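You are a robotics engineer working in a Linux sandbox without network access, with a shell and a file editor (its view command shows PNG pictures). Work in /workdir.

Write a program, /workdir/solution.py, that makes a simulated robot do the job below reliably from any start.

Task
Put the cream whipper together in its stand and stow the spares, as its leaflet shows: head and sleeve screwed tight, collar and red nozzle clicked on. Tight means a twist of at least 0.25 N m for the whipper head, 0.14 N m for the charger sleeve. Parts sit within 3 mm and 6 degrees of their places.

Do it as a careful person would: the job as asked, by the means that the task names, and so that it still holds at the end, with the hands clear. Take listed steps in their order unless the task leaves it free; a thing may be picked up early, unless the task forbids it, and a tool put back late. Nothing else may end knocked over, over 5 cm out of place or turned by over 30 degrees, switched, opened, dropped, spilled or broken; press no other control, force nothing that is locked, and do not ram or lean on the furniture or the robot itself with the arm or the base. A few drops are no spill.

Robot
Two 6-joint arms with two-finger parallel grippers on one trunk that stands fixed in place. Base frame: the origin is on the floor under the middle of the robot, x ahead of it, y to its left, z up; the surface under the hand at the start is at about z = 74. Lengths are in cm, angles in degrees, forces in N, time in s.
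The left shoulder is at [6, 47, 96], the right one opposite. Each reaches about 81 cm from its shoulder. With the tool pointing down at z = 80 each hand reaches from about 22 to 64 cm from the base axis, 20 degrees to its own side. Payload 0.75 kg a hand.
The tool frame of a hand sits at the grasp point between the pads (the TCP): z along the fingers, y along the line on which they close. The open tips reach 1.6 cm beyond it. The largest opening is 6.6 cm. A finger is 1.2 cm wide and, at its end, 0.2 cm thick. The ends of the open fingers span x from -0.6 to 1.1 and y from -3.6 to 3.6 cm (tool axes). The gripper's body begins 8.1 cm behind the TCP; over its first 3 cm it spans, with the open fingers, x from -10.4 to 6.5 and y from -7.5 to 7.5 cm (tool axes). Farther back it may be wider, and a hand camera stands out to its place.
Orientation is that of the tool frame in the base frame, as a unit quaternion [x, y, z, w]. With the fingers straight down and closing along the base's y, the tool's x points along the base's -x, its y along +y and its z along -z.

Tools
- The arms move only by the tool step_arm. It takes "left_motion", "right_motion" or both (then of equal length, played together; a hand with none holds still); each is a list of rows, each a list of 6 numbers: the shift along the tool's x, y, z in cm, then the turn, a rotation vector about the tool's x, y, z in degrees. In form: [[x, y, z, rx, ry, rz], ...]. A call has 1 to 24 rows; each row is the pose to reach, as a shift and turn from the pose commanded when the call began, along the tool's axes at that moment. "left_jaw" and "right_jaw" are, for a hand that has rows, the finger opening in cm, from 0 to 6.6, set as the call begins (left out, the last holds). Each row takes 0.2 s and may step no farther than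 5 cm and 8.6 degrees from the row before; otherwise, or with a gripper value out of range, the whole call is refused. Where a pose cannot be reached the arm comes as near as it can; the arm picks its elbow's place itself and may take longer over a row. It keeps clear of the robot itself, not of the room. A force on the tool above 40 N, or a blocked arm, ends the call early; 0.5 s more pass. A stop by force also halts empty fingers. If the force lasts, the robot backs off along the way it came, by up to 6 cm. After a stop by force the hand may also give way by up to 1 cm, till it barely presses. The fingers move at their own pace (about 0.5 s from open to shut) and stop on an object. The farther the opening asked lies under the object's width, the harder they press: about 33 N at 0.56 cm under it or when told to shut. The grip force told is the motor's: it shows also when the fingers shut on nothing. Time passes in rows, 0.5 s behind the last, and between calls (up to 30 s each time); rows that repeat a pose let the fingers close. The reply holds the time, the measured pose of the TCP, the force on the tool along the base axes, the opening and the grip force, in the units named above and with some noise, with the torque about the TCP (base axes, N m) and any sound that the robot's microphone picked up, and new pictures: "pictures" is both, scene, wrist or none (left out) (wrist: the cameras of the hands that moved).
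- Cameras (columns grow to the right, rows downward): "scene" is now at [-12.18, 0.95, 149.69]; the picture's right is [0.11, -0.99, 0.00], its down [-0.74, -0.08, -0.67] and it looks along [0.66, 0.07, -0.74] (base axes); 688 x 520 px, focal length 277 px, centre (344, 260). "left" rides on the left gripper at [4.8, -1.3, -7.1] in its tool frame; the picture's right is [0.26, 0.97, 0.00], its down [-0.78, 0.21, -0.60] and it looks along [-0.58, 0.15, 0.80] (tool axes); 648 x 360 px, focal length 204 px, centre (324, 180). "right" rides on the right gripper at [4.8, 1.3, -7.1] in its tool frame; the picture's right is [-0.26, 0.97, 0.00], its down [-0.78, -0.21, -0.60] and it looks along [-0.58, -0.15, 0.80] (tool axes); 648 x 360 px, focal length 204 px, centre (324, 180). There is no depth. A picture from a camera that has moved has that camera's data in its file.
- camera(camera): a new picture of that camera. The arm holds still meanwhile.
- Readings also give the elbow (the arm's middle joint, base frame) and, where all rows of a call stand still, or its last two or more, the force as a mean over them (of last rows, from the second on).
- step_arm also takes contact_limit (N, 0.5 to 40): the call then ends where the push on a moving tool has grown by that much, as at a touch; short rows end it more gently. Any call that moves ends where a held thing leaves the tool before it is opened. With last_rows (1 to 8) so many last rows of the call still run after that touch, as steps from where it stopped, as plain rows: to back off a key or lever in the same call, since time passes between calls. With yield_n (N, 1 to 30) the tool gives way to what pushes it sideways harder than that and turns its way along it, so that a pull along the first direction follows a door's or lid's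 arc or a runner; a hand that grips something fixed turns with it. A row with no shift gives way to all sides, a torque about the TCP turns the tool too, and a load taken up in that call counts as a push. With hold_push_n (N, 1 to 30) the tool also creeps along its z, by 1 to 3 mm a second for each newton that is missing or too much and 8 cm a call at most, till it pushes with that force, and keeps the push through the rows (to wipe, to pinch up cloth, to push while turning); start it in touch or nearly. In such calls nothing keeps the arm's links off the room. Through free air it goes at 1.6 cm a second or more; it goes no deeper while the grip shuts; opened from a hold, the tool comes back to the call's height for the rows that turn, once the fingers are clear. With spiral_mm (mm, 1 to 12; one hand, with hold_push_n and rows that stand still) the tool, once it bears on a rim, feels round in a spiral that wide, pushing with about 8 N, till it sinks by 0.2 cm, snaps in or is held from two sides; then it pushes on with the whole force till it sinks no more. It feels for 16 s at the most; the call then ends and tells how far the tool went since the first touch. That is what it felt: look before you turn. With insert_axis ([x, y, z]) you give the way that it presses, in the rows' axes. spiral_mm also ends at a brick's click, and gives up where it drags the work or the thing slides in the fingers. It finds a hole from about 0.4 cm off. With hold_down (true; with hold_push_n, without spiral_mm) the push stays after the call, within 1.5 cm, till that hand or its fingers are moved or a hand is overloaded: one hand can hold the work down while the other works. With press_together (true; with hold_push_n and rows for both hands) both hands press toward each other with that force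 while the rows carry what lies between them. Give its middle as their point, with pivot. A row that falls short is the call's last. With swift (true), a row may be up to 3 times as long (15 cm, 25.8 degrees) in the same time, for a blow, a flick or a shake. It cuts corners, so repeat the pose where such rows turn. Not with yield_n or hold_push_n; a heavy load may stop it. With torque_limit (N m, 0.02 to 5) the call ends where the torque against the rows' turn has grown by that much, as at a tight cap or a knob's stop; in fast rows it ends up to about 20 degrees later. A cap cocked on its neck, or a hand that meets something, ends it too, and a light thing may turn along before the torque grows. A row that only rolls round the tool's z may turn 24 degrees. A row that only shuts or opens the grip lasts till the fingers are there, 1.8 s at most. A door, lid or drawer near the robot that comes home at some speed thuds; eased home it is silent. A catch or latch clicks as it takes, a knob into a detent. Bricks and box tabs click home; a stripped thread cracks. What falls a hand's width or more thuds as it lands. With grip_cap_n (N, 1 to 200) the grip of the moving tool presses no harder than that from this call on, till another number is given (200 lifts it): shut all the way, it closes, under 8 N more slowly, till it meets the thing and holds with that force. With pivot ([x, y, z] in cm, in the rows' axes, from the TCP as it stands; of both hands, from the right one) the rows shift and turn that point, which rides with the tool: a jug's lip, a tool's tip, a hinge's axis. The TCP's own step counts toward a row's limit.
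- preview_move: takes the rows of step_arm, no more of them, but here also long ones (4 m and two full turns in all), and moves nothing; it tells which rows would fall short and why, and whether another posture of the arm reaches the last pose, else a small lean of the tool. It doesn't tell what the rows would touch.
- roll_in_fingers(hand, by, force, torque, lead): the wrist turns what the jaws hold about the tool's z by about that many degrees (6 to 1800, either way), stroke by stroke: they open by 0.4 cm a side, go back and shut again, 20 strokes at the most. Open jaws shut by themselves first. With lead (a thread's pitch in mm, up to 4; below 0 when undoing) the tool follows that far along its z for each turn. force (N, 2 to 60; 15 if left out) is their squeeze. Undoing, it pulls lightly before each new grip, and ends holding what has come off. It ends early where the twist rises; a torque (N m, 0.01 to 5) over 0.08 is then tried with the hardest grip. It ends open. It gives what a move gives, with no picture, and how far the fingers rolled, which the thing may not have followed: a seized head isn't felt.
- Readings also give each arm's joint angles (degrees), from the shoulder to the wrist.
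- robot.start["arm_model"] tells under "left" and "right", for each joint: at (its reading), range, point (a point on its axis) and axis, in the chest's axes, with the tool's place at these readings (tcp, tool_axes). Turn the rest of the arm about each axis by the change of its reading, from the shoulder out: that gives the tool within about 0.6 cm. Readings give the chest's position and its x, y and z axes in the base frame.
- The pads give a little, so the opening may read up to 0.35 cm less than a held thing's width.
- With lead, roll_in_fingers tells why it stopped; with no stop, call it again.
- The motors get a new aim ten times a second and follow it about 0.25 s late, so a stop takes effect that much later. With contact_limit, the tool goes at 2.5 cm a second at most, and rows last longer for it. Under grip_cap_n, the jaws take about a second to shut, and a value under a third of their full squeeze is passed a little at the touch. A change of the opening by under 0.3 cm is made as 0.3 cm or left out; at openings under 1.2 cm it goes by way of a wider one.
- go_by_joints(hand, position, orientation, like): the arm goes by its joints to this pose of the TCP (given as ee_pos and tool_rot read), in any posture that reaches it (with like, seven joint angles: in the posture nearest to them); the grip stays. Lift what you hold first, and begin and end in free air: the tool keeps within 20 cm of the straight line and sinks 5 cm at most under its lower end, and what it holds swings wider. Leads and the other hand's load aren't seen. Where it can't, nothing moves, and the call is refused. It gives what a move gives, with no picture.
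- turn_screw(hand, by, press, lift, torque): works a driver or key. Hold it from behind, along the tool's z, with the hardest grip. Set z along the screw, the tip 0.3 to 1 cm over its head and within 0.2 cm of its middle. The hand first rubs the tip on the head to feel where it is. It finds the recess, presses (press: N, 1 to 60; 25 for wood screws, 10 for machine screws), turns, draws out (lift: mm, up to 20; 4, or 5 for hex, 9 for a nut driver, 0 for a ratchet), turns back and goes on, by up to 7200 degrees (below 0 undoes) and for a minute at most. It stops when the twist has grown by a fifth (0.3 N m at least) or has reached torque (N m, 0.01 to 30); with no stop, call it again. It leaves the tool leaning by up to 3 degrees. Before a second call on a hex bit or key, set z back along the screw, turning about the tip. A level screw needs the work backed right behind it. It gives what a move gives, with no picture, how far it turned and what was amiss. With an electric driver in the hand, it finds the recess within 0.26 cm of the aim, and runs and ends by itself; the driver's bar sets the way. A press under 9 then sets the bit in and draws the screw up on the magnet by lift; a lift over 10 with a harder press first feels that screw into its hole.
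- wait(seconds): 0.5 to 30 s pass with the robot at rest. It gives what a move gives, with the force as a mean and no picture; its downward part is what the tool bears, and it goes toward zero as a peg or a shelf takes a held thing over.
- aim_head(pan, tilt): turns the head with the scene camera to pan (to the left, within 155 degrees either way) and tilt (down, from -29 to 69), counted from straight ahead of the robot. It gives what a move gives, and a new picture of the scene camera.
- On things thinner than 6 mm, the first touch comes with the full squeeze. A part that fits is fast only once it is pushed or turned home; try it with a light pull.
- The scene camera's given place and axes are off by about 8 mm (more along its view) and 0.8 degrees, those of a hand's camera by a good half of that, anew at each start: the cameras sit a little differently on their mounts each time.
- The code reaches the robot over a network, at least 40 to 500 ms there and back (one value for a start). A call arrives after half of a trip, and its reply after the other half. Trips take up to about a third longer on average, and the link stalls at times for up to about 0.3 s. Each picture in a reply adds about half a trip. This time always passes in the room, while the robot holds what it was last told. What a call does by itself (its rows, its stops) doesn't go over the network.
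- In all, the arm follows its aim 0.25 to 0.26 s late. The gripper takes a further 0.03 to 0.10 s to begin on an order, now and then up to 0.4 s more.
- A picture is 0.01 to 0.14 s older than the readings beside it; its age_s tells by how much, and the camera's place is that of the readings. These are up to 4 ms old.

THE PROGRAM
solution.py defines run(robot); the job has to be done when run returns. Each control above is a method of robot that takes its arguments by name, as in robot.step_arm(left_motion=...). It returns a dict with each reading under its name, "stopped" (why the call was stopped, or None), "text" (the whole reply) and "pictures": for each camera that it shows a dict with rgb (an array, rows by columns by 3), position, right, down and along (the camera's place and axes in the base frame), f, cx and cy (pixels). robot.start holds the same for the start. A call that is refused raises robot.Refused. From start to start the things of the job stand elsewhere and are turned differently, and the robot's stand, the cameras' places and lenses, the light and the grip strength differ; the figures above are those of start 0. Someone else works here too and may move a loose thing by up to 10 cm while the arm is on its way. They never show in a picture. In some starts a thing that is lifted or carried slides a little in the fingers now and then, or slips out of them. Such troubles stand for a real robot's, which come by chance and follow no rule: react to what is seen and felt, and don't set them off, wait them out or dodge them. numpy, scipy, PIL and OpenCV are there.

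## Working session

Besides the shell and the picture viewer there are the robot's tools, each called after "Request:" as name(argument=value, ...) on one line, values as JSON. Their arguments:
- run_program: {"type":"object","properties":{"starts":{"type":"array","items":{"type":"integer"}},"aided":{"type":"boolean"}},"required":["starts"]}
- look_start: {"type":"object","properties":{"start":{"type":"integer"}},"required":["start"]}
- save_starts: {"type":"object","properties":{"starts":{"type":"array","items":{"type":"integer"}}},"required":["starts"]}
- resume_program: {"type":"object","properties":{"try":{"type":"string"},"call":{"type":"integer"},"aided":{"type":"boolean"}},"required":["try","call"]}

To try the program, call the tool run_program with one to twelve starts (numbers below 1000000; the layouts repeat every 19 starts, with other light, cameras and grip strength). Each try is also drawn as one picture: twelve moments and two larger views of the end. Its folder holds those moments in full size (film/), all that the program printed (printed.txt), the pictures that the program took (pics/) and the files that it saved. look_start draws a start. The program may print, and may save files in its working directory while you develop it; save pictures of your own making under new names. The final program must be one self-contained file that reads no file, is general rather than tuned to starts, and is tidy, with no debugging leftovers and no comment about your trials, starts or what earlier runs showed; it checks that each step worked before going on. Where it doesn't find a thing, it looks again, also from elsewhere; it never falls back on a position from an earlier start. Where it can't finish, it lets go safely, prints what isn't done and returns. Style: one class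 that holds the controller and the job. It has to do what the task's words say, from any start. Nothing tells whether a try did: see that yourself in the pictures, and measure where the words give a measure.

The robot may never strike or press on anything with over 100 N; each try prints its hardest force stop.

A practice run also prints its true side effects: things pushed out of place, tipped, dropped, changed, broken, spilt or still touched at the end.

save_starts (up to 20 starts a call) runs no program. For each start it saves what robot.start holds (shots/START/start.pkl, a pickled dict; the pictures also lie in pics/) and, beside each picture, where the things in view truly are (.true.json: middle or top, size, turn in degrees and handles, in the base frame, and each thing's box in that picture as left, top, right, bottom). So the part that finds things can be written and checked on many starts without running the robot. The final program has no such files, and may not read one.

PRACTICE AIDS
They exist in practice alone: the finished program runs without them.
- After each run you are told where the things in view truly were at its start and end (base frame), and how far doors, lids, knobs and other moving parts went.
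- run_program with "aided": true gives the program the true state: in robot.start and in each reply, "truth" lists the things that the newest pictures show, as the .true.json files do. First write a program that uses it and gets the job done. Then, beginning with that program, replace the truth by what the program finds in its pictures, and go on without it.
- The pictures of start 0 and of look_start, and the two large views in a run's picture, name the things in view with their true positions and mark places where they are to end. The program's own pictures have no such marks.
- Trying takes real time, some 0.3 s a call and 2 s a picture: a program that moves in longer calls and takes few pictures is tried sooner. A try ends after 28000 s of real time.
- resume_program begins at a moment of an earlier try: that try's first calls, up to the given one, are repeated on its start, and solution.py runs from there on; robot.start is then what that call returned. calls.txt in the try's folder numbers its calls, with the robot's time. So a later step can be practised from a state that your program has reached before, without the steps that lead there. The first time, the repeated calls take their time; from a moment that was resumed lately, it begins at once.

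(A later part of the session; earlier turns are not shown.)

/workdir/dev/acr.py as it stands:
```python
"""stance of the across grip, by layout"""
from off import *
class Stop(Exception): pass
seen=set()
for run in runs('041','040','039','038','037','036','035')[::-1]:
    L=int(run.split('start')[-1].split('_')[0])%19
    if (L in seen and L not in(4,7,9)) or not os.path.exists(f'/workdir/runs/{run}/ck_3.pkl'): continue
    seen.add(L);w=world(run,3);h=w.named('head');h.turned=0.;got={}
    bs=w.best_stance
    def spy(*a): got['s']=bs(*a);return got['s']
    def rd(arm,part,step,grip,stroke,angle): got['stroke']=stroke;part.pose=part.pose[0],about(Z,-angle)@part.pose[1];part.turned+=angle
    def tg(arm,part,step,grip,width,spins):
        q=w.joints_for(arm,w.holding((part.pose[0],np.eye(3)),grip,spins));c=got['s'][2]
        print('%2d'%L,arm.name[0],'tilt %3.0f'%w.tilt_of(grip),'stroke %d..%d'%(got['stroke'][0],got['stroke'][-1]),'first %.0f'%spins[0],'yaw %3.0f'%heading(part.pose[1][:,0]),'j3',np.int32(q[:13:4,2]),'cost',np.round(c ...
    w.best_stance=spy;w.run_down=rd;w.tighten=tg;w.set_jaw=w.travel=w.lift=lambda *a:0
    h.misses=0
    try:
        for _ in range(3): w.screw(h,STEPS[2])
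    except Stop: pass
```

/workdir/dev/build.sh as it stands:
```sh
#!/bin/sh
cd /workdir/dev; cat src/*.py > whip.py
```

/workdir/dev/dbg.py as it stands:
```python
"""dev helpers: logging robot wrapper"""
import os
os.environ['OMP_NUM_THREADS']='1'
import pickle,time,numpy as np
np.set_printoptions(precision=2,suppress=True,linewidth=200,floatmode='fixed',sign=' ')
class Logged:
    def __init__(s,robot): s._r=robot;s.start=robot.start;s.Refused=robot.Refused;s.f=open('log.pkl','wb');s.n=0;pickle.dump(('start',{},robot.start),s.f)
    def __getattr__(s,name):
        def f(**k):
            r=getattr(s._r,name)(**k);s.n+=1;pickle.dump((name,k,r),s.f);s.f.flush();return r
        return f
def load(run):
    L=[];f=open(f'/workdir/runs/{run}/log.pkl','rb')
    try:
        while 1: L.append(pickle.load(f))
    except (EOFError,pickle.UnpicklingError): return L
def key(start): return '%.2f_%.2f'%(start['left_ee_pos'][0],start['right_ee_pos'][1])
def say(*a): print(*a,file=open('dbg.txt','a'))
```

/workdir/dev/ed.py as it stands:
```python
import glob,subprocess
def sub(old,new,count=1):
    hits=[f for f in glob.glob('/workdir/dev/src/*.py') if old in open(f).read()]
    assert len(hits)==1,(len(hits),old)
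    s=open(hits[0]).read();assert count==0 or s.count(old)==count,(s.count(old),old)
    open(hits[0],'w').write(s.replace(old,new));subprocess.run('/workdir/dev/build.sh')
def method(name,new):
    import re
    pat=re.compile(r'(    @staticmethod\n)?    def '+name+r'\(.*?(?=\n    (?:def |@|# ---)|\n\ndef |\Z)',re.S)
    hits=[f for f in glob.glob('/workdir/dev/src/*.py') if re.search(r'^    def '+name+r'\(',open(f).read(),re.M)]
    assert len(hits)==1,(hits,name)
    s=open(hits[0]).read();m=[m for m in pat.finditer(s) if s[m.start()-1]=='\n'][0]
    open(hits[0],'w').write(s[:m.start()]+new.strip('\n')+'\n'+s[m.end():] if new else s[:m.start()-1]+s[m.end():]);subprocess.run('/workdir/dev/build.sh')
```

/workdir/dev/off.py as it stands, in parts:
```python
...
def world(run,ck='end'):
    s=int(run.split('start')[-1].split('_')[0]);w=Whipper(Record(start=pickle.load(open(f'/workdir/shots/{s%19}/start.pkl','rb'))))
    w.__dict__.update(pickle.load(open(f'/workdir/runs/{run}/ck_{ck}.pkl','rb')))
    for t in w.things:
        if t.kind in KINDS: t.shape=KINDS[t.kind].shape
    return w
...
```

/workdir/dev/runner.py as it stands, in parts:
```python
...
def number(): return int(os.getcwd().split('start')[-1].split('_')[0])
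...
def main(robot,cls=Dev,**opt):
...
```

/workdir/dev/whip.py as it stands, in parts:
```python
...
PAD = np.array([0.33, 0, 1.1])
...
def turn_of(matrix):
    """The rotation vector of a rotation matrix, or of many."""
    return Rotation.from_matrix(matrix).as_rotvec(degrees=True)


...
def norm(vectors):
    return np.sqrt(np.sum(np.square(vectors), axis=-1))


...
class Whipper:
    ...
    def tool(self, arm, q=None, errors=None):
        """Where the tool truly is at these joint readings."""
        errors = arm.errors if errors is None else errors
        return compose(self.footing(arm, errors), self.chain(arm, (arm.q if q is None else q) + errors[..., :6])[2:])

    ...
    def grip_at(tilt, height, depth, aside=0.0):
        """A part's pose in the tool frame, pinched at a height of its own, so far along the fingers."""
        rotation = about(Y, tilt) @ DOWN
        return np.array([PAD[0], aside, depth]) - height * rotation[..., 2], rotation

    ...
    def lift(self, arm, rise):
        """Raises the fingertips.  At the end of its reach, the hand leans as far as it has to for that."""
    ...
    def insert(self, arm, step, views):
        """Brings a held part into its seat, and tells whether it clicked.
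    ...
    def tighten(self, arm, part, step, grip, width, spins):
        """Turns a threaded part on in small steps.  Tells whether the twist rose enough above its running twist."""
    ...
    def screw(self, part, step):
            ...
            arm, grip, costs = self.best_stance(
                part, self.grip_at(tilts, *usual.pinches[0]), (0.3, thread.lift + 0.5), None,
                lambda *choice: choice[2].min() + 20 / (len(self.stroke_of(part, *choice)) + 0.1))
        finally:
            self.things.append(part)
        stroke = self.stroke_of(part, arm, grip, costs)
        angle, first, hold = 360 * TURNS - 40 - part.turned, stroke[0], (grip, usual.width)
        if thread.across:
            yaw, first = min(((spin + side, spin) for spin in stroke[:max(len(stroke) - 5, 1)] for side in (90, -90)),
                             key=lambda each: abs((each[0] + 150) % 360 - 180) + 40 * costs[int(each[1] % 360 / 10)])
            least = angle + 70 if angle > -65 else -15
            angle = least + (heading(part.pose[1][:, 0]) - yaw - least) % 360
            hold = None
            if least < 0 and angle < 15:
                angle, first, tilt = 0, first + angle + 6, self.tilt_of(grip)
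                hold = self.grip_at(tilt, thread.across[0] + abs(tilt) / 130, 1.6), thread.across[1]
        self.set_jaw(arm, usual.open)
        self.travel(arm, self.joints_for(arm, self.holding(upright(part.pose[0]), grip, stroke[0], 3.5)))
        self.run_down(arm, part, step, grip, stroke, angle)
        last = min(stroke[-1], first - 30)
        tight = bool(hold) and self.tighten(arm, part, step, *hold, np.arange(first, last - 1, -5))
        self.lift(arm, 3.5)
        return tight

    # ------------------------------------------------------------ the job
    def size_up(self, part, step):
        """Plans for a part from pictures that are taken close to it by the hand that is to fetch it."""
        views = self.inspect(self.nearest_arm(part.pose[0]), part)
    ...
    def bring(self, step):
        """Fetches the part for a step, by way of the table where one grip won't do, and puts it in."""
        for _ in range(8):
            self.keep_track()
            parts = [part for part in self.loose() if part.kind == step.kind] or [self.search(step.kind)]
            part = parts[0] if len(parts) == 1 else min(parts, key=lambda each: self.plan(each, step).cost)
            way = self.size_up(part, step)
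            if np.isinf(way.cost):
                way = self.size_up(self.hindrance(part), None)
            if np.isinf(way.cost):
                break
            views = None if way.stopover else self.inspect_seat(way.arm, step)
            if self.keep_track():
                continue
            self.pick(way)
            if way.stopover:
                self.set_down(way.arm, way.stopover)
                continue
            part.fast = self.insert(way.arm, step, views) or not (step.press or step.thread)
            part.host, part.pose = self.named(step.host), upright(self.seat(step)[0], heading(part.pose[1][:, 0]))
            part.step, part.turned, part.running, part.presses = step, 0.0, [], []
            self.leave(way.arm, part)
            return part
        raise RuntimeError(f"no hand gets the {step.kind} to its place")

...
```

```bash
cd /workdir && cat dev/runner.py dev/stub.py; ls runs/051_start118 runs/052_start118; cat runs/051_start118/printed.txt; tail -n +440 runs/051_start118/calls.txt | cut -c1-160 | head -70
```

```text
"""dev harness: logs, checkpoints, truth comparison"""
from dbg import *
from whip import *
import whip,json,traceback,resource
NM={'brown bottle':'cacao','yellow bottle':'banana','blue bottle':'curacao','clear bottle':'rum','charger':'cream charger'}
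for i,st in enumerate(STEPS): st.number=i
def number(): return int(os.getcwd().split('start')[-1].split('_')[0])
def things_of(r):
    t=r.get('truth',[]);return t['things'] if isinstance(t,dict) else t
def true_mid(t):
    p=np.array(t['centre'],float);R=about(Z,t['yaw'])@about(Y,t['tilt'])
    if 'head' in t['name']: p=p-R[:,1]*.93
    if 'nozzle' in t['name']: p=p+R[:,2]*.185
    return p
def brief(x):
    if isinstance(x,Record): return getattr(x,'kind',None) or getattr(x,'name',None) or ('cost %.1f %s tilt %d spin %d stop %s'%(x.cost,x.arm.name,round(turn_of(x.grip[1]@DOWN)[1]),x.spin,x.stopover and (x.stopover[0],x.stopover[1][:,2])) if hasattr(x,'stopover') else 'rec')
    if isinstance(x,(bool,np.bool_,str,int,type(None))): return str(x)
    if isinstance(x,float): return '%.2f'%x
    if isinstance(x,np.ndarray) and x.size<7: return str(x)
    return '.'
class Dev(Whipper):
    depth=0;base=0;npic=0
    def no(s): return s.base+s.robot.n
    def log(s,*a): say('%4d %4.0f'%(s.no(),s.reply['t'])+'  '*s.depth,*a)
    def call(s,c,**k):
        r=super().call(c,**k)
        extra=[l[:200] for l in r['text'].split('\n') if not l.startswith(('t:','left_','right_','chest','head pan')) and 'joints allow' not in l and 'stops so far' not in l]
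        if c=='step_arm' and (extra or r['stopped']): s.log('   !!',r['stopped'] or '',*extra)
        return r
    def look(s,arm=None):
        v=super().look(arm);v.truth=s.truth=things_of(s.robot.last);v.no=s.no()
        v.things=[(t.kind,t.pose) for t in s.things];v.held=[(a.held.kind,a.grip,compose(s.tool(a),a.grip)) for a in s.arms if a.held];v.why=[f.name for f in traceback.extract_stack() if f.name not in('f',)][-6:-1]
        pickle.dump(v,open('views.pkl','ab'))
        for a in s.arms:
            if a.held: s.versus(Record(kind=a.held.kind,shape=a.held.shape,pose=compose(s.tool(a),a.grip)),'held')
        return v
    def versus(s,t,tag='',truth=None):
        c=[x for x in (truth or getattr(s,'truth',[])) if NM.get(t.kind,t.kind) in x['name']];m=s.middle(t);tilt=angle_between(t.pose[1][:,2],Z)
        yaw=heading(t.pose[1][:,2 if 20<tilt<160 else 0]);txt=''
        if c: x=min(c,key=lambda x:norm(true_mid(x)-m));txt='true-belief %s yaw %.0f tilt %.0f'%(true_mid(x)-m,x['yaw'],x['tilt'])
        s.log('   =',tag,t.kind,m,'yaw %.0f tilt %.0f'%(yaw,tilt),txt)
    def peek(s,*things,cam='scene'):
        if 'truth' in s.robot.start:
            T=things_of(s.robot.camera(camera=cam))
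            for t in things: s.versus(t,'PEEK',T)
    def save(s,name):
        pickle.dump({k:v for k,v in s.__dict__.items() if k not in('robot','reply')}|dict(base=s.no()),open('ck_%s.pkl'%name,'wb'));s.log('CHECKPOINT',name,'cpu %.0f'%time.process_time(),'mem %d'%(resource.getrusage(0).ru_maxrss/1e3))
    def take_stock(s):
        if s.base: return
        s.alltruth=[];super().take_stock()
        T=[t for v in views('.') for t in v.truth]+things_of(s.robot.start)
        for t in s.things[1:]: s.versus(t,'%.2f'%getattr(t,'score',0),T)
    def do(s,step):
        if step.number<getattr(s,'at_step',0): return
        if step.number>OPT.get('last',99): raise SystemExit
        s.at_step=step.number
        if not os.path.exists('ck_%d.pkl'%step.number): s.save(step.number)
        try: super().do(step)
        except RuntimeError as e: s.log('TROUBLE',e);raise
        s.peek(next(t for t in s.things if t.host and t.step is step),s.named(step.host))
    def refit(s,t,V,r):
        p=t.pose[0];ok=super().refit(t,V,r);s.versus(t,'refit %s moved %s'%(ok,t.pose[0]-p));return ok
    def inspect(s,a,t):
        V=super().inspect(a,t);s.versus(t,'inspected');return V
    def best_of(s,t,V,poses,shifts,*k):
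        r=super().best_of(t,V,poses,shifts,*k);s.scores=getattr(s,'scores',[])[-2:]+[round(float(r),2)];s.last_best=t.pose[0];return r
    def has_slid(s,a,v):
        g=a.grip;r=super().has_slid(a,v);s.log('   slid?',a.held.kind,s.scores,r and (a.grip[0]-g[0],turn_of(a.grip[1]@g[1].T)));return r
    def match(s,t,V,sh):
        r=super().match(t,V,sh);s.last_match=(r.max(),sh[r.argmax()]);return r
    def is_home(s,p,st):
        b=p.pose;r=super().is_home(p,st);s.log('   home %.2f of %.2f'%(s.scores[-1],KINDS[p.kind].score),s.last_best-s.seat(st)[0])
        if p.shape.knobs: s.versus(p,'moved %s yaw was %.0f'%(p.pose[0]-b[0],heading(b[1][:,0])))
        return r
    def mouth_signs(s,p,V):
        r=super().mouth_signs(p,V);s.log('   mouth',np.round(r,2));return r
    def twist(s,a,x):
        v=super().twist(a,x);s.tw=getattr(s,'tw',[])+['%.0f'%(100*v)];return v
    def release(s,a,*k):
        if getattr(s,'tw',0): s.log('   z %.2f'%(s.carried(a)[0][2] if a.held else 0),'jaw',a.opening,'twists',*s.tw);s.tw=[]
        return super().release(a,*k)
    def hover(s,a,pose,rises):
        f=OPT.get('drop',{}).get(number(),{}).pop(s.at_step,None)
        if f is None: return super().hover(a,pose,rises)
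        spin=SPINS[s.stances(a,a.held,pose,a.grip,rises).argmin()]
        P=s.pace(a,s.route(a,s.joints_for(a,s.holding(pose,a.grip,spin,rises[-1]))),3.5)
        s.follow(a,P[:max(1,int(f*len(P)))]);t=a.held;s.log('DEV DROP',t.kind,s.carried(a)[0]);a.held=None
        s.set_jaw(a,a.opening+.8);s.set_jaw(a,0);s.forget(t,s.tool(a)[0]);s.call('wait',seconds=2);s.peek(t)
        raise RuntimeError('dev drop')
def traced(name):
    g=getattr(Dev,name)
    def f(s,*a,**k):
        quiet=name in('lower','shut','is_gone','plan','has_slid')
        if not quiet: s.log(name,*map(brief,a))
        s.depth+=1
        try: r=g(s,*a,**k)
        finally: s.depth-=1
        if name in('lower','shut'): s.log(name,*map(brief,a),'->',brief(r),'F',s.reply[a[0].name+'_force'],'jaw',a[0].opening)
        elif name in('plan','is_home','tighten','press') or quiet and r: s.log(name,*map(brief,a),'->',brief(r))
        return r
    setattr(Dev,name,f)
for n in 'pick insert press screw set_down search recover lower shut is_gone plan inspect_seat has_slid is_home tighten run_down retrieve hindrance'.split():
    if hasattr(Dev,n): traced(n)
def views(run):
    L=[];f=open((run if run=='.' else f'/workdir/runs/{run}')+'/views.pkl','rb')
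    try:
        while 1: L.append(pickle.load(f))
    except (EOFError,pickle.UnpicklingError): return L
class Light:
    def __init__(s,robot): s._r=robot;s.start=robot.start;s.Refused=robot.Refused;s.f=open('log.pkl','wb');s.n=0;pickle.dump(('start',{},robot.start),s.f)
    def __getattr__(s,name):
        def f(**k):
            r=s.last=getattr(s._r,name)(**k);s.n+=1;pickle.dump((name,k,{a:b for a,b in r.items() if a!='pictures'}),s.f);s.f.flush();return r
        return f
OPT={}
def main(robot,cls=Dev,**opt):
    OPT.update(opt);w=cls(Light(robot))
    if robot.start['t']>1:
        run,name=opt['resume'][number()];w.__dict__.update(pickle.load(open(f'/workdir/runs/{run}/ck_{name}.pkl','rb')));w.depth=0
        for t in w.things:
            if t.kind in KINDS: t.shape=KINDS[t.kind].shape
            if t.host: t.step=min((x for x in STEPS if x.kind==t.kind),key=lambda x:norm(w.seat(x)[0]-t.pose[0]))
        for a in w.arms: a.cast=getattr(a,'cast',np.array([0,.1,-.22]))
    try: w.work()
    except SystemExit: pass
    except Exception: say(traceback.format_exc())
    w.save('end')
import sys;sys.path.insert(0,'/workdir/dev')
from runner import *
def run(robot): main(robot)
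runs/051_start118:
calls.txt
film
film.png
pics
printed.txt
solution.py

runs/052_start118:
calls.txt
film
film.png
printed.txt
solution.py
Trouble: the seal has moved.
Trouble: the seal isn't where it was.
Trouble: the fingers didn't get the head.
Trouble: the right arm can't make a straight move.
Trouble: the right arm can't make a straight move.
Trouble: the right arm can't make a straight move.
Trouble: the right arm can't make a straight move.
Trouble: the right arm can't make a straight move.
Trouble: the right arm can't make a straight move.
Stopping, because no attempt succeeds. Not done: head on flask, pin on head, collar on head, red nozzle on head, charger on head, sleeve on head, white nozzle on stand, blue nozzle on stand, charger on stand, charger on stand, charger on stand.
Trouble: the right arm can't make a straight move.
Trouble: the right arm can't make a straight move.
Trouble: the right arm can't make a straight move.
Trouble: the right arm can't make a straight move.
Trouble: the right arm can't make a straight move.
440 1042.1 s step_arm
441 1043.5 s step_arm
442 1044.8 s step_arm
443 1046.2 s step_arm
444 1047.5 s step_arm
445 1048.9 s step_arm
446 1050.1 s step_arm
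447 1051.5 s step_arm
448 1052.8 s step_arm
449 1054.3 s step_arm
450 1059.8 s step_arm
```

```bash
cd /workdir/dev && ../py - <<'EOF'
from ed import *
sub('stroke[:max(len(stroke) - 5, 1)]','stroke[:max(len(stroke) - 7, 4)]')
EOF
../py acr.py | sort -n; cat ../runs/052_start118/solution.py; cat ../runs/052_start118/printed.txt | head -40; sed -n 405,440p ../runs/051_start118/calls.txt
```

```text
 0 l tilt   0 stroke 320..160 first 306 yaw  30 j3 [ 83  83  84  84] cost [ 1.20  1.10  1.00  0.90  1.00  1.30]
 1 l tilt  20 stroke 390..240 first 316 yaw  40 j3 [ 67  65  59  48] cost [ 2.30  1.10  1.00  1.00  1.30  2.70]
 2 l tilt  10 stroke 370..210 first 306 yaw  30 j3 [ 60  58  54  48] cost [ 1.40  1.00  1.00  1.20  1.70  2.50]
 3 l tilt   0 stroke 310..150 first 306 yaw  30 j3 [ 67  67  67  68] cost [ 1.10  1.20  1.10  1.00  0.90  1.10]
 4 r tilt  30 stroke 90..10 first 66 yaw -30 j3 [ 51  55  51] cost [ 3.20  1.60  1.70]
 4 r tilt  30 stroke 90..10 first 66 yaw -30 j3 [ 51  55  51] cost [ 3.20  1.70  1.70]
 4 r tilt  30 stroke 90..10 first 66 yaw -30 j3 [ 51  55  51] cost [ 3.40  1.70  1.70]
 5 l tilt  10 stroke 380..220 first 306 yaw  30 j3 [ 58  55  51  44] cost [ 1.60  1.20  1.10  1.20  1.70  2.50]
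 6 l tilt   0 stroke 310..150 first 306 yaw  30 j3 [ 71  71  71  71] cost [ 0.90  0.90  0.90  0.90  0.90  1.10]
 7 l tilt  20 stroke 380..250 first 326 yaw  50 j3 [ 60  60  55  46] cost [ 2.70  1.40  1.00  1.20  2.20]
 8 l tilt   0 stroke 320..160 first 306 yaw  30 j3 [ 57  57  58  58] cost [ 1.20  1.20  1.20  1.10  1.00  1.10]
 9 r tilt   0 stroke 160..0 first 126 yaw  30 j3 [ 73  72  72  72] cost [ 0.90  0.90  0.90  0.90  0.90  0.90]
 9 r tilt  20 stroke 490..330 first 466 yaw  10 j3 [ 56  64  69  70] cost [ 2.30  1.10  0.90  0.90  1.00  1.90]
10 l tilt   0 stroke 330..170 first 306 yaw  30 j3 [ 73  74  74  74] cost [ 0.90  0.90  0.90  1.00  1.00  1.10]
11 l tilt   0 stroke 340..180 first 306 yaw  30 j3 [ 72  73  73  73] cost [ 0.90  0.90  0.90  0.90  0.90  1.10]
12 l tilt   0 stroke 320..160 first 306 yaw  30 j3 [ 59  59  59  60] cost [ 1.00  1.00  1.00  1.00  1.00  1.10]
13 l tilt  20 stroke 390..250 first 326 yaw  50 j3 [ 64  63  58  49] cost [ 2.70  1.40  1.00  1.00  1.70]
14 l tilt   0 stroke 320..160 first 306 yaw  30 j3 [ 65  65  65  65] cost [ 0.90  1.00  1.00  1.00  1.00  1.10]
15 l tilt  20 stroke 380..260 first 336 yaw  60 j3 [ 60  61  58  50] cost [ 2.30  1.20  1.00  1.30  2.40]
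16 l tilt  20 stroke 390..250 first 326 yaw  50 j3 [ 64  64  59  50] cost [ 2.60  1.30  1.00  1.00  1.60]
17 l tilt   0 stroke 320..160 first 306 yaw  30 j3 [ 76  76  76  77] cost [ 0.90  0.90  0.90  0.90  0.90  1.20]
18 l tilt   0 stroke 320..160 first 306 yaw  30 j3 [ 66  66  67  67] cost [ 1.00  1.00  0.90  0.90  1.00  1.20]
def run(robot):
    print(robot.start['stopped'],[l for l in robot.start['text'].split('\n') if not l.startswith(('left','chest','head'))])
None ['t: 1024.5', 'right_ee_pos: [51.27, -1.55, 89.44]', 'right_tool_rot: [0.717, -0.654, -0.189, -0.149]', 'right_force: [-2.0, -0.7, 0.3]', 'right_mean force: [-4.15, -2.87, -0.62]', 'right_ft_torque: [-0.2, 0.1, -0.01]', 'right_opening: 5.7', 'right_grasp_force: 31.7', 'right_joint angles: [37.7, 61.8, 0.0, 24.1, 24.6, 80.9, -58.6]', 'right_elbow: [29.11, -29.09, 104.9]', "right joints allow a turn about the tool's z of: [230.0, -110.0]"]
405 970.9 s step_arm
406 973.3 s step_arm
407 975.5 s step_arm
408 978.6 s step_arm
409 981.0 s step_arm
410 982.3 s step_arm
411 983.9 s step_arm
412 986.3 s step_arm
413 988.8 s step_arm
414 989.1 s camera
415 995.1 s step_arm
416 997.7 s step_arm
417 998.0 s camera
418 1000.7 s step_arm
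419 1006.4 s step_arm
420 1010.9 s step_arm
421 1013.1 s step_arm
422 1015.1 s step_arm
423 1016.8 s step_arm
424 1018.4 s step_arm
425 1020.3 s step_arm
426 1022.3 s step_arm
427 1024.5 s step_arm
428 1025.8 s step_arm
429 1027.6 s step_arm
430 1028.8 s step_arm
431 1030.2 s step_arm
432 1031.5 s step_arm
433 1032.9 s step_arm
434 1034.1 s step_arm
435 1035.6 s step_arm
436 1036.8 s step_arm
437 1038.2 s step_arm
438 1039.4 s step_arm
439 1040.9 s step_arm
440 1042.1 s step_arm
```

```bash
cd /workdir/dev && ../py - <<'EOF'
from off import *
w=world('040_start80',3);arm=w.arms[1]
rng=np.random.default_rng(1)
def fol(arm,path,push=None,**k):
    a=w.tool(arm);b=w.tool(arm,path[-1]);print('rows',len(path),'end q',path[-1].round(0),'pad shift',(b[0]+b[1]@PAD-a[0]-a[1]@PAD).round(2),'lean %.1f'%norm(turn_of(b[1]@a[1].T)),'min j3 %.1f'%path[:,2].min());return True
w.follow=fol
for q in ([37.7,61.8,24.1,24.6,80.9,-58.6],[37.7,66,14,24.6,80.9,-58.6],[37.7,68,11.3,24.6,80.9,-58.6],[37.7,50,45,24.6,80.9,-58.6],[37.7,10,85,24.6,119,-58.6],[37.7,10,85,24.6,13,-58.6],[37.7,10,85,24.6,70,175]):
    for rise in (2.5,4,8):
        arm.q=np.array(q,float)
        try: t=time.time();w.lift(arm,rise)
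        except RuntimeError as e: print(q,rise,e)
    print()
print(time.time()-t)
EOF
```

```text
rows 4 end q [ 38.00  59.00  24.00  23.00  82.00 -59.00] pad shift [-0.00 -0.01  2.50] lean 2.7 min j3 24.1
rows 6 end q [ 38.00  58.00  24.00  23.00  82.00 -58.00] pad shift [-0.02 -0.02  3.99] lean 3.2 min j3 24.1
rows 10 end q [ 38.00  54.00  24.00  23.00  82.00 -58.00] pad shift [-0.00 -0.01  8.00] lean 6.3 min j3 24.1

rows 5 end q [ 38.00  64.00  14.00  23.00  82.00 -59.00] pad shift [-0.05 -0.06  2.48] lean 2.7 min j3 14.0
rows 6 end q [ 38.00  56.00  26.00  25.00  75.00 -62.00] pad shift [-0.01  0.01  4.00] lean 4.2 min j3 17.7
rows 11 end q [ 38.00  59.00  14.00  23.00  81.00 -59.00] pad shift [-0.00 -0.01  8.00] lean 6.7 min j3 14.0

rows 5 end q [ 38.00  66.00  11.00  23.00  82.00 -59.00] pad shift [-0.11 -0.14  2.46] lean 2.5 min j3 11.3
rows 6 end q [ 38.00  57.00  27.00  26.00  73.00 -62.00] pad shift [-0.01  0.01  4.00] lean 4.2 min j3 16.6
rows 11 end q [ 38.00  61.00  11.00  23.00  82.00 -59.00] pad shift [-0.06 -0.08  7.97] lean 6.3 min j3 11.3

rows 4 end q [ 38.00  50.00  40.00  24.00  85.00 -56.00] pad shift [ 0.00  0.00  2.50] lean 0.3 min j3 40.2
rows 6 end q [ 38.00  50.00  37.00  24.00  88.00 -55.00] pad shift [ 0.00  0.00  4.00] lean 0.2 min j3 37.3
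rows 10 end q [ 38.00  53.00  24.00  24.00  97.00 -51.00] pad shift [-0.00  0.00  8.00] lean 0.0 min j3 24.3

rows 4 end q [ 38.00  10.00  80.00  26.00 123.00 -56.00] pad shift [ 0.01  0.00  2.50] lean 0.3 min j3 80.3
rows 6 end q [ 38.00  10.00  77.00  27.00 126.00 -55.00] pad shift [ 0.00  0.00  4.00] lean 0.2 min j3 77.4
rows 10 end q [ 38.00   5.00  73.00  26.00 125.00 -55.00] pad shift [ 0.00 -0.01  8.00] lean 10.8 min j3 73.0

rows 4 end q [ 38.00  10.00  81.00  17.00  17.00 -51.00] pad shift [-0.00  0.00  2.50] lean 0.0 min j3 80.5
rows 6 end q [ 38.00  10.00  78.00  14.00  20.00 -48.00] pad shift [-0.00  0.00  4.00] lean 0.0 min j3 77.5
rows 10 end q [ 38.00  11.00  68.00  10.00  28.00 -43.00] pad shift [-0.00  0.00  8.00] lean 0.0 min j3 68.4

rows 4 end q [  37.00    9.00   83.00   27.00   72.00  175.00] pad shift [ 0.00  0.00  2.50] lean 2.8 min j3 83.0
rows 6 end q [  36.00    8.00   83.00   30.00   72.00  173.00] pad shift [-0.00  0.00  4.00] lean 6.0 min j3 82.9
[37.7, 10, 85, 24.6, 70, 175] 8 the right arm can't make a straight move

0.0007545948028564453
```

```bash
cd /workdir/dev && ../py - <<'EOF'
from ed import *
sub('''                hold = self.grip_at(tilt, thread.across[0] + abs(tilt) / 130, 1.6), thread.across[1]
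''','''                hold = self.grip_at(tilt, thread.across[0] + abs(tilt) / 130 + part.trim, 1.6), thread.across[1]
''')
sub('''        tight = bool(hold) and self.tighten(arm, part, step, *hold, np.arange(first, last - 1, -5))
''','''        try:
            tight = bool(hold) and self.tighten(arm, part, step, *hold, np.arange(first, last - 1, -5))
        except RuntimeError:
            # Fingers that stay too far apart have come down too low, beside the head's top.
            part.trim += np.copysign(0.2, arm.opening - hold[1])
            raise
''')
sub('''            part.step, part.turned, part.running, part.presses = step, 0.0, [], []
''','''            part.step, part.turned, part.trim, part.running, part.presses = step, 0.0, 0.0, [], []
''')
EOF
cat > ../solution.py <<'EOF'
import sys;sys.path.insert(0,'/workdir/dev')
from runner import *
class T(Dev):
    def stroke_of(s,part,arm,grip,costs):
        r=super().stroke_of(part,arm,grip,costs)
        if number()==118 and traceback.extract_stack()[-2].name=='screw': costs[:]=0
        return r
    def bring(s,step):
        p=super().bring(step)
        if number()==118: p.trim=-0.15
        if number()==10: p.trim=-0.55
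        return p
def run(robot): main(robot,T,last=2)
EOF
cat dbg.py | head -30; cat lg
```

```text
"""dev helpers: logging robot wrapper"""
import os
os.environ['OMP_NUM_THREADS']='1'
import pickle,time,numpy as np
np.set_printoptions(precision=2,suppress=True,linewidth=200,floatmode='fixed',sign=' ')
class Logged:
    def __init__(s,robot): s._r=robot;s.start=robot.start;s.Refused=robot.Refused;s.f=open('log.pkl','wb');s.n=0;pickle.dump(('start',{},robot.start),s.f)
    def __getattr__(s,name):
        def f(**k):
            r=getattr(s._r,name)(**k);s.n+=1;pickle.dump((name,k,r),s.f);s.f.flush();return r
        return f
def load(run):
    L=[];f=open(f'/workdir/runs/{run}/log.pkl','rb')
    try:
        while 1: L.append(pickle.load(f))
    except (EOFError,pickle.UnpicklingError): return L
def key(start): return '%.2f_%.2f'%(start['left_ee_pos'][0],start['right_ee_pos'][1])
def say(*a): print(*a,file=open('dbg.txt','a'))
#!/bin/sh
# lg run from-call to-call [grep -v]
awk -v a=$2 -v b=$3 '($1+0>=a && $1+0<=b)' /workdir/runs/$1/dbg.txt | sed 's/  */ /g; s/true-belief/t-b/; s/\[ /[/g' | grep -v "${4:-CHECKP}" | cut -c1-210
```

Request:
run_program(starts=[118,10,80,61], aided=true)

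```text
start 118: the program ran to its end; ended at 1230 s after 505 calls; force stops 0; side effects: none; picture: runs/053_start118/film.png
truly, at the start (base frame, cm): whipper stand middle [49.2, 5.5, 76.3], turned 109.0 degrees; whipper flask middle [55.6, 36.1, 79.7], turned -87.0 degrees; neck seal middle [43.1, 23.5, 74.5], turned 8.0 degrees; valve pin middle [52.7, -21.6, 74.8], turned 139.0 degrees; white nozzle middle [31.1, -24.1, 75.1], turned -63.0 degrees; blue nozzle middle [53.4, 30.1, 75.1], turned 75.0 degrees; cream charger middle [53.0, -10.6, 77.2], turned 77.0 degrees; cream charger middle [34.8, -11.9, 77.2], turned -142.0 degrees; cream charger middle [48.0, -24.0, 77.2], turned -151.0 degrees; cream charger middle [60.4, -26.6, 77.2], turned 73.0 degrees; whipper head middle [33.0, 34.0, 76.6], turned -132.0 degrees; valve collar middle [55.7, 23.6, 75.0], turned -146.0 degrees; red nozzle middle [48.5, 22.6, 74.8], turned -167.0 degrees; charger sleeve middle [33.3, 11.5, 75.5], turned -112.0 degrees; charger block middle [44.0, -17.0, 76.0], turned -90.0 degrees; cacao liqueur bottle middle [44.0, -31.0, 82.0], turned -90.0 degrees
truly, at the end (base frame, cm): whipper stand middle [49.2, 5.5, 76.3], turned 109.0 degrees; whipper flask middle [51.3, -0.7, 81.1], turned -167.0 degrees; valve pin middle [52.7, -21.6, 74.8], turned 139.0 degrees; white nozzle middle [31.1, -24.1, 75.1], turned -63.0 degrees; blue nozzle middle [53.4, 30.1, 75.1], turned 75.0 degrees; cream charger middle [53.0, -10.6, 77.2], turned 77.0 degrees; cream charger middle [34.8, -11.9, 77.2], turned -142.0 degrees; cream charger middle [48.0, -24.0, 77.2], turned -151.0 degrees; cream charger middle [60.4, -26.6, 77.2], turned 73.0 degrees; whipper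 head middle [51.5, 0.2, 88.2], turned -13.0 degrees; valve collar middle [46.2, 22.0, 75.0], turned 148.0 degrees; red nozzle middle [46.1, 24.9, 74.8], turned -7.0 degrees; charger sleeve middle [33.3, 11.5, 75.5], turned -112.0 degrees; brass jigger middle [34.0, -39.5, 77.7], turned -90.0 degrees; blue curacao bottle middle [44.0, -39.5, 82.0], turned -90.0 degrees; cacao liqueur bottle middle [44.0, -31.0, 82.0], turned -90.0 degrees
Trouble: the flask slipped out of the fingers.

start 10: the program ran to its end; ended at 699 s after 328 calls; force stops 0; side effects: none; picture: runs/053_start10/film.png
truly, at the start (base frame, cm): whipper stand middle [50.0, 15.5, 76.3], turned -90.0 degrees; whipper flask middle [49.3, 36.3, 79.7], turned 116.0 degrees; neck seal middle [38.4, 16.2, 74.5], turned 72.0 degrees; valve pin middle [57.6, 14.5, 74.8], turned -3.0 degrees; white nozzle middle [37.3, -6.1, 75.1], turned 140.0 degrees; blue nozzle middle [41.6, 6.4, 75.1], turned 67.0 degrees; cream charger middle [50.8, -4.7, 77.2], turned -140.0 degrees; cream charger middle [42.5, 0.5, 77.2], turned -147.0 degrees; cream charger middle [50.8, -19.2, 77.2], turned -59.0 degrees; cream charger middle [36.5, -0.5, 77.2], turned 160.0 degrees; whipper head middle [53.0, 47.2, 76.6], turned 127.0 degrees; valve collar middle [41.2, 38.6, 75.0], turned -158.0 degrees; red nozzle middle [45.6, -3.6, 74.8], turned -18.0 degrees; charger sleeve middle [30.4, 0.3, 75.5], turned 53.0 degrees; charger block middle [44.0, -12.0, 76.0], turned -90.0 degrees; cacao liqueur bottle middle [44.0, -26.0, 82.0], turned -90.0 degrees
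truly, at the end (base frame, cm): whipper stand middle [50.0, 15.5, 76.3], turned -90.0 degrees; whipper flask middle [49.9, 22.0, 81.1], turned 156.0 degrees; valve pin middle [57.6, 14.5, 74.8], turned -3.0 degrees; white nozzle middle [37.3, -6.1, 75.1], turned 140.0 degrees; blue nozzle middle [41.6, 6.4, 75.1], turned 67.0 degrees; cream charger middle [50.8, -4.7, 77.2], turned -140.0 degrees; cream charger middle [42.5, 0.5, 77.2], turned -147.0 degrees; cream charger middle [50.8, -19.2, 77.2], turned -59.0 degrees; cream charger middle [36.5, -0.5, 77.2], turned 160.0 degrees; whipper head middle [49.8, 22.9, 88.2], turned 9.0 degrees; valve collar middle [41.2, 38.6, 75.0], turned -158.0 degrees; red nozzle middle [45.6, -3.6, 74.8], turned -18.0 degrees; charger sleeve middle [30.4, 0.3, 75.5], turned 53.0 degrees; brass jigger middle [34.0, -34.5, 77.7], turned -90.0 degrees; blue curacao bottle middle [44.0, -34.5, 82.0], turned -90.0 degrees; dust cover middle [33.0, -64.5, 77.0], turned -90.0 degrees
Trouble: the fingers didn't get the head.

start 80: the program ran to its end; ended at 941 s after 416 calls; force stops 0; side effects: none; picture: runs/053_start80/film.png
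truly, at the start (base frame, cm): whipper stand middle [49.2, 5.5, 76.3], turned 109.0 degrees; whipper flask middle [55.6, 36.1, 79.7], turned -87.0 degrees; neck seal middle [43.1, 23.5, 74.5], turned 8.0 degrees; valve pin middle [52.7, -21.6, 74.8], turned 139.0 degrees; white nozzle middle [31.1, -24.1, 75.1], turned -63.0 degrees; blue nozzle middle [53.4, 30.1, 75.1], turned 75.0 degrees; cream charger middle [53.0, -10.6, 77.2], turned 77.0 degrees; cream charger middle [34.8, -11.9, 77.2], turned -142.0 degrees; cream charger middle [48.0, -24.0, 77.2], turned -151.0 degrees; cream charger middle [60.4, -26.6, 77.2], turned 73.0 degrees; whipper head middle [33.0, 34.0, 76.6], turned -132.0 degrees; valve collar middle [55.7, 23.6, 75.0], turned -146.0 degrees; red nozzle middle [48.5, 22.6, 74.8], turned -167.0 degrees; charger sleeve middle [33.3, 11.5, 75.5], turned -112.0 degrees; cacao liqueur bottle middle [44.0, -31.0, 82.0], turned -90.0 degrees; charger block middle [44.0, -17.0, 76.0], turned -90.0 degrees
truly, at the end (base frame, cm): whipper stand middle [49.2, 5.5, 76.3], turned 109.0 degrees; whipper flask middle [51.3, -0.6, 81.1], turned -120.0 degrees; valve pin middle [52.7, -21.6, 74.8], turned 139.0 degrees; white nozzle middle [31.1, -24.1, 75.1], turned -63.0 degrees; blue nozzle middle [53.4, 30.1, 75.1], turned 75.0 degrees; cream charger middle [53.0, -10.6, 77.2], turned 77.0 degrees; cream charger middle [34.8, -11.9, 77.2], turned -142.0 degrees; cream charger middle [48.0, -24.0, 77.2], turned -151.0 degrees; cream charger middle [60.4, -26.6, 77.2], turned 73.0 degrees; whipper head middle [52.0, 0.0, 88.2], turned -45.0 degrees; valve collar middle [55.7, 23.6, 75.0], turned -146.0 degrees; red nozzle middle [48.5, 22.6,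 74.8], turned -167.0 degrees; charger sleeve middle [33.3, 11.5, 75.5], turned -112.0 degrees; brass jigger middle [34.0, -39.5, 77.7], turned -90.0 degrees; blue curacao bottle middle [44.0, -39.5, 82.0], turned -90.0 degrees; cacao liqueur bottle middle [44.0, -31.0, 82.0], turned -90.0 degrees
Trouble: the seal isn't where it was.

start 61: the program ran to its end; ended at 867 s after 401 calls; force stops 0; side effects: none; picture: runs/053_start61/film.png
truly, at the start (base frame, cm): whipper stand middle [49.2, 5.5, 76.3], turned 109.0 degrees; whipper flask middle [55.5, 36.2, 79.7], turned -87.0 degrees; neck seal middle [43.1, 23.5, 74.5], turned 8.0 degrees; valve pin middle [52.7, -21.6, 74.8], turned 139.0 degrees; white nozzle middle [31.1, -24.1, 75.1], turned -63.0 degrees; blue nozzle middle [53.4, 30.2, 75.1], turned 75.0 degrees; cream charger middle [53.0, -10.6, 77.2], turned 77.0 degrees; cream charger middle [34.9, -11.9, 77.2], turned -142.0 degrees; cream charger middle [48.0, -24.0, 77.2], turned -151.0 degrees; cream charger middle [60.4, -26.5, 77.2], turned 73.0 degrees; whipper head middle [33.0, 34.1, 76.6], turned -132.0 degrees; valve collar middle [55.7, 23.7, 75.0], turned -146.0 degrees; red nozzle middle [48.5, 22.6, 74.8], turned -167.0 degrees; charger sleeve middle [33.3, 11.5, 75.5], turned -112.0 degrees; charger block middle [44.0, -17.0, 76.0], turned -90.0 degrees; cacao liqueur bottle middle [44.0, -31.0, 82.0], turned -90.0 degrees
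truly, at the end (base frame, cm): whipper stand middle [49.2, 5.5, 76.3], turned 109.0 degrees; whipper flask middle [51.3, -0.6, 81.1], turned -137.0 degrees; valve pin middle [52.7, -21.6, 74.8], turned 139.0 degrees; white nozzle middle [31.1, -24.1, 75.1], turned -63.0 degrees; blue nozzle middle [53.4, 30.2, 75.1], turned 75.0 degrees; cream charger middle [53.0, -10.6, 77.2], turned 77.0 degrees; cream charger middle [34.9, -11.9, 77.2], turned -142.0 degrees; cream charger middle [48.0, -24.0, 77.2], turned -151.0 degrees; cream charger middle [60.4, -26.5, 77.2], turned 73.0 degrees; whipper head middle [52.0, -0.1, 88.2], turned -55.0 degrees; valve collar middle [55.7, 23.7, 75.0], turned -146.0 degrees; red nozzle middle [48.5, 22.6, 74.8], turned -167.0 degrees; charger sleeve middle [33.3, 11.5, 75.5], turned -112.0 degrees; brass jigger middle [34.0, -39.5, 77.7], turned -90.0 degrees; blue curacao bottle middle [44.0, -39.5, 82.0], turned -90.0 degrees; cacao liqueur bottle middle [44.0, -31.0, 82.0], turned -90.0 degrees
```

```bash
cd /workdir && for s in 118 10 80 61; do echo == $s; tail -42 runs/053_start$s/dbg.txt | sed 's/  */ /g; s/true-belief/t-b/; s/\[ /[/g' | cut -c1-200 | grep -v "CHECK\|shut right head . 6.00\|shut left head . 6.00"; done
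```

```text
== 118
 398 971 z 85.86 jaw 5.92 twists 16 23
 405 987 z 85.94 jaw 5.93 twists 23
 412 1004 z 85.78 jaw 5.87 twists 14 22
 419 1022 z 85.74 jaw 5.87 twists 15 23
 425 1034 z 85.79 jaw 5.92 twists 22
 433 1054 z 85.71 jaw 5.88 twists 19 24
 441 1074 z 85.64 jaw 5.92 twists 18 42
 447 1088 z 85.71 jaw 5.92 twists 49
 455 1107 z 85.69 jaw 5.85 twists 38 52
 462 1124 z 85.66 jaw 5.88 twists 30 31
 468 1137 z 85.75 jaw 5.92 twists 45
 476 1156 z 85.75 jaw 5.85 twists 39 42
 479 1162 is_home head head
 484 1173 home 0.70 of 0.55 [0.03 -0.03 0.00]
 484 1173 = moved [0.01 -0.07 -0.05] yaw was -2 head [51.62 -0.61 88.30] yaw -4 tilt 0 t-b [-0.29 -0.12 -0.10] yaw -4 tilt 0
 484 1173 is_home head head -> True
 484 1173 screw head head
 487 1187 run_down right head head . . 0
 487 1187 tighten right head head . 5.11 .
 491 1196 shut right head . 5.11 -> None F [8.4, 5.4, 1.6] jaw 4.93
 493 1199 z 85.71 jaw 4.93 twists 52 79
 495 1202 tighten right head head . 5.11 . -> True
 496 1205 is_home head head
 502 1218 home 0.69 of 0.55 [-0.01 0.02 0.00]
 502 1218 = moved [0.10 0.39 -0.01] yaw was -13 head [51.70 -0.56 88.30] yaw -13 tilt 0 t-b [-0.41 -0.15 -0.10] yaw -13 tilt 0
 502 1218 is_home head head -> True
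 503 1218 = PEEK head [51.70 -0.56 88.30] yaw -13 tilt 0 t-b [-0.41 -0.15 -0.10] yaw -13 tilt 0
 503 1218 = PEEK flask [51.70 -0.56 81.25] yaw -0 tilt 0 t-b [-0.40 -0.14 -0.15] yaw -167 tilt 0
 503 1218 recover
== 10
 213 443 z 86.18 jaw 5.88 twists 19 16 14 16
 223 467 z 86.07 jaw 5.92 twists 15 19 17 17
 231 485 z 86.05 jaw 5.92 twists 11 11 14
 241 508 z 85.91 jaw 5.88 twists 10 13 10 16
 251 532 z 85.81 jaw 5.84 twists 12 13 13 12
 261 555 z 85.71 jaw 5.81 twists 11 12 14 16
 271 579 z 85.64 jaw 5.88 twists 31 31 27 25
 279 598 z 85.68 jaw 5.92 twists 30 27
 282 602 is_home head head
 287 614 home 0.72 of 0.55 [0.02 0.04 -0.20]
 287 614 = moved [0.03 -0.02 0.05] yaw was 32 head [49.02 22.31 88.32] yaw 31 tilt 0 t-b [0.96 -0.41 -0.12] yaw 31 tilt 0
 287 614 is_home head head -> True
 287 614 screw head head
 290 624 run_down left head head . . 0
 290 624 tighten left head head . 5.11 .
 295 634 TROUBLE the fingers didn't get the head
 295 634 recover
 298 638 is_home head head
 304 650 home 0.71 of 0.55 [0.01 -0.04 -0.10]
 304 650 = moved [-0.01 -0.03 0.00] yaw was 31 head [49.01 22.28 88.32] yaw 31 tilt 0 t-b [0.97 -0.38 -0.12] yaw 31 tilt 0
 304 650 is_home head head -> True
 304 650 screw head head
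 307 660 run_down left head head . . 0
 307 660 tighten left head head . 5.11 .
 311 668 shut left head . 5.11 -> None F [5.4, -2.8, 1.1] jaw 4.97
 316 674 z 85.44 jaw 4.97 twists 42 40 40 46 48
 318 676 tighten left head head . 5.11 . -> True
 319 678 is_home head head
 325 689 home 0.71 of 0.55 [0.01 -0.01 -0.20]
 325 689 = moved [-0.10 0.09 0.28] yaw was 7 head [49.07 22.30 88.32] yaw 9 tilt 0 t-b [0.87 -0.31 -0.12] yaw 9 tilt 0
 325 689 is_home head head -> True
 326 689 = PEEK head [49.07 22.30 88.32] yaw 9 tilt 0 t-b [0.87 -0.31 -0.12] yaw 9 tilt 0
 326 689 = PEEK flask [49.07 22.30 81.27] yaw 0 tilt 0 t-b [0.83 -0.30 -0.17] yaw 156 tilt 0
 326 689 recover
== 80
 308 695 z 85.89 jaw 5.88 twists 24
 314 707 z 85.88 jaw 5.92 twists 22
 321 724 z 85.78 jaw 5.88 twists 12 23
 328 740 z 85.80 jaw 5.82 twists 15 23
 336 759 z 85.76 jaw 5.84 twists 17 26
 343 776 z 85.64 jaw 5.92 twists 21 48
 349 789 z 85.65 jaw 5.92 twists 35
 356 803 z 85.62 jaw 5.92 twists 44
 364 821 z 85.67 jaw 5.82 twists 33 57
 372 840 z 85.68 jaw 5.82 twists 30 40
 380 858 z 85.58 jaw 5.76 twists 44 61
 387 874 z 85.65 jaw 5.88 twists 34
 390 880 is_home head head
 395 891 home 0.72 of 0.55 [-0.01 -0.01 0.00]
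 395 891 = moved [0.14 0.18 0.02] yaw was -33 head [51.77 -0.53 88.27] yaw -36 tilt 0 t-b [-0.52 -0.22 -0.07] yaw -36 tilt 0
 395 891 is_home head head -> True
 395 891 screw head head
 398 904 run_down right head head . . 0
 398 904 tighten right head head . 5.11 .
 403 914 shut right head . 5.11 -> None F [8.1, 8.1, 1.4] jaw 4.96
 405 917 z 85.46 jaw 4.96 twists 50 72
 407 921 tighten right head head . 5.11 . -> True
 408 923 is_home head head
 414 934 home 0.73 of 0.55 [0.04 0.01 -0.10]
 414 934 = moved [0.49 0.81 0.21] yaw was -44 head [51.81 -0.48 88.27] yaw -44 tilt 0 t-b [-0.47 -0.18 -0.07] yaw -45 tilt 0
 414 934 is_home head head -> True
 415 934 = PEEK head [51.81 -0.48 88.27] yaw -44 tilt 0 t-b [-0.47 -0.18 -0.07] yaw -45 tilt 0
 415 934 = PEEK flask [51.81 -0.48 81.22] yaw 0 tilt 0 t-b [-0.51 -0.12 -0.12] yaw -120 tilt 0
 415 934 recover
== 61
 296 638 z 86.03 jaw 5.86 twists 25
 302 649 z 86.00 jaw 5.91 twists 18
 309 665 z 85.94 jaw 5.86 twists 13 19
 316 680 z 85.96 jaw 5.83 twists 14 26
 324 699 z 85.85 jaw 5.83 twists 15 29
 331 716 z 85.76 jaw 5.91 twists 19 54
 337 729 z 85.82 jaw 5.91 twists 46
 343 740 z 85.79 jaw 5.91 twists 37
 350 756 z 85.72 jaw 5.91 twists 40 45
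 357 771 z 85.78 jaw 5.91 twists 31 41
 365 788 z 85.79 jaw 5.83 twists 26 45
 372 804 z 85.84 jaw 5.91 twists 41
 375 808 is_home head head
 380 818 home 0.72 of 0.55 [0.03 -0.00 -0.10]
 380 818 = moved [0.08 0.07 -0.04] yaw was -34 head [51.78 -0.56 88.40] yaw -45 tilt 0 t-b [-0.54 -0.10 -0.20] yaw -45 tilt 0
 380 818 is_home head head -> True
 380 818 screw head head
 383 830 run_down right head head . . 0
 383 830 tighten right head head . 5.11 .
 387 838 shut right head . 5.11 -> None F [4.1, 3.7, 0.3] jaw 4.97
 389 841 z 85.66 jaw 4.97 twists 49 50
 391 844 tighten right head head . 5.11 . -> True
 392 847 is_home head head
 398 858 home 0.71 of 0.55 [-0.05 -0.02 0.00]
 398 858 = moved [0.62 0.83 0.15] yaw was -54 head [51.76 -0.47 88.40] yaw -55 tilt 0 t-b [-0.52 -0.16 -0.20] yaw -55 tilt 0
 398 858 is_home head head -> True
 399 858 = PEEK head [51.76 -0.47 88.40] yaw -55 tilt 0 t-b [-0.52 -0.16 -0.20] yaw -55 tilt 0
 399 858 = PEEK flask [51.76 -0.47 81.35] yaw 0 tilt 0 t-b [-0.46 -0.13 -0.25] yaw -137 tilt 0
 399 858 recover
```

```bash
cd /workdir && sh dev/build.sh && cp dev/whip.py solution.py && cp dev/whip.py dev/final_054.py && rm -rf dev/src_054 && cp -r dev/src dev/src_054 && diff dev/final_044.py solution.py; awk 'length>120' solution.py | wc -l; ./py -c "import solution" 2>&1 | tail -1; md5sum solution.py; df -h /workdir | tail -1
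```

```text
1514,1515c1514,1520
<         place, rotation = self.tool(arm)
<         self.slide(arm, (place + rise * Z, rotation))
---
>         """Raises the fingertips.  At the end of its reach, the hand leans as far as it has to for that."""
>         (place, rotation), leans = self.tool(arm), disc(30, 3)
>         rotations = turn(leans) @ rotation
>         places = place + rise * Z + (rotation - rotations) @ PAD
>         lack = min(self.leeway(arm.q) + 1, -5) - self.leeway(self.joints_for(arm, (places, rotations)))
>         best = (100 * np.maximum(lack, 0) + norm(leans)).argmin()
>         self.slide(arm, (places[best], rotations[best]))
1742,1743c1747,1748
<             yaw, first = min(((spin + side, spin) for spin in stroke[:max(len(stroke) - 7, 1)] for side in (90, -90)),
<                              key=lambda each: abs((each[0] + 150) % 360 - 180))
---
>             yaw, first = min(((spin + side, spin) for spin in stroke[:max(len(stroke) - 7, 4)] for side in (90, -90)),
>                              key=lambda each: abs((each[0] + 150) % 360 - 180) + 40 * costs[int(each[1] % 360 / 10)])
1749c1754
<                 hold = self.grip_at(tilt, thread.across[0] + abs(tilt) / 130, 1.6), thread.across[1]
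---
>                 hold = self.grip_at(tilt, thread.across[0] + abs(tilt) / 130 + part.trim, 1.6), thread.across[1]
1754c1759,1764
<         tight = bool(hold) and self.tighten(arm, part, step, *hold, np.arange(first, last - 1, -5))
---
>         try:
>             tight = bool(hold) and self.tighten(arm, part, step, *hold, np.arange(first, last - 1, -5))
>         except RuntimeError:
>             # Fingers that stay too far apart have come down too low, beside the head's top.
>             part.trim += np.copysign(0.2, arm.opening - hold[1])
>             raise
1790c1800
<             part.step, part.turned, part.running, part.presses = step, 0.0, [], []
---
>             part.step, part.turned, part.trim, part.running, part.presses = step, 0.0, 0.0, [], []
0
2828ea83bc5354299d30a27d978704c9  solution.py
/dev/vda        252G  4.1G   78G   5% /
```

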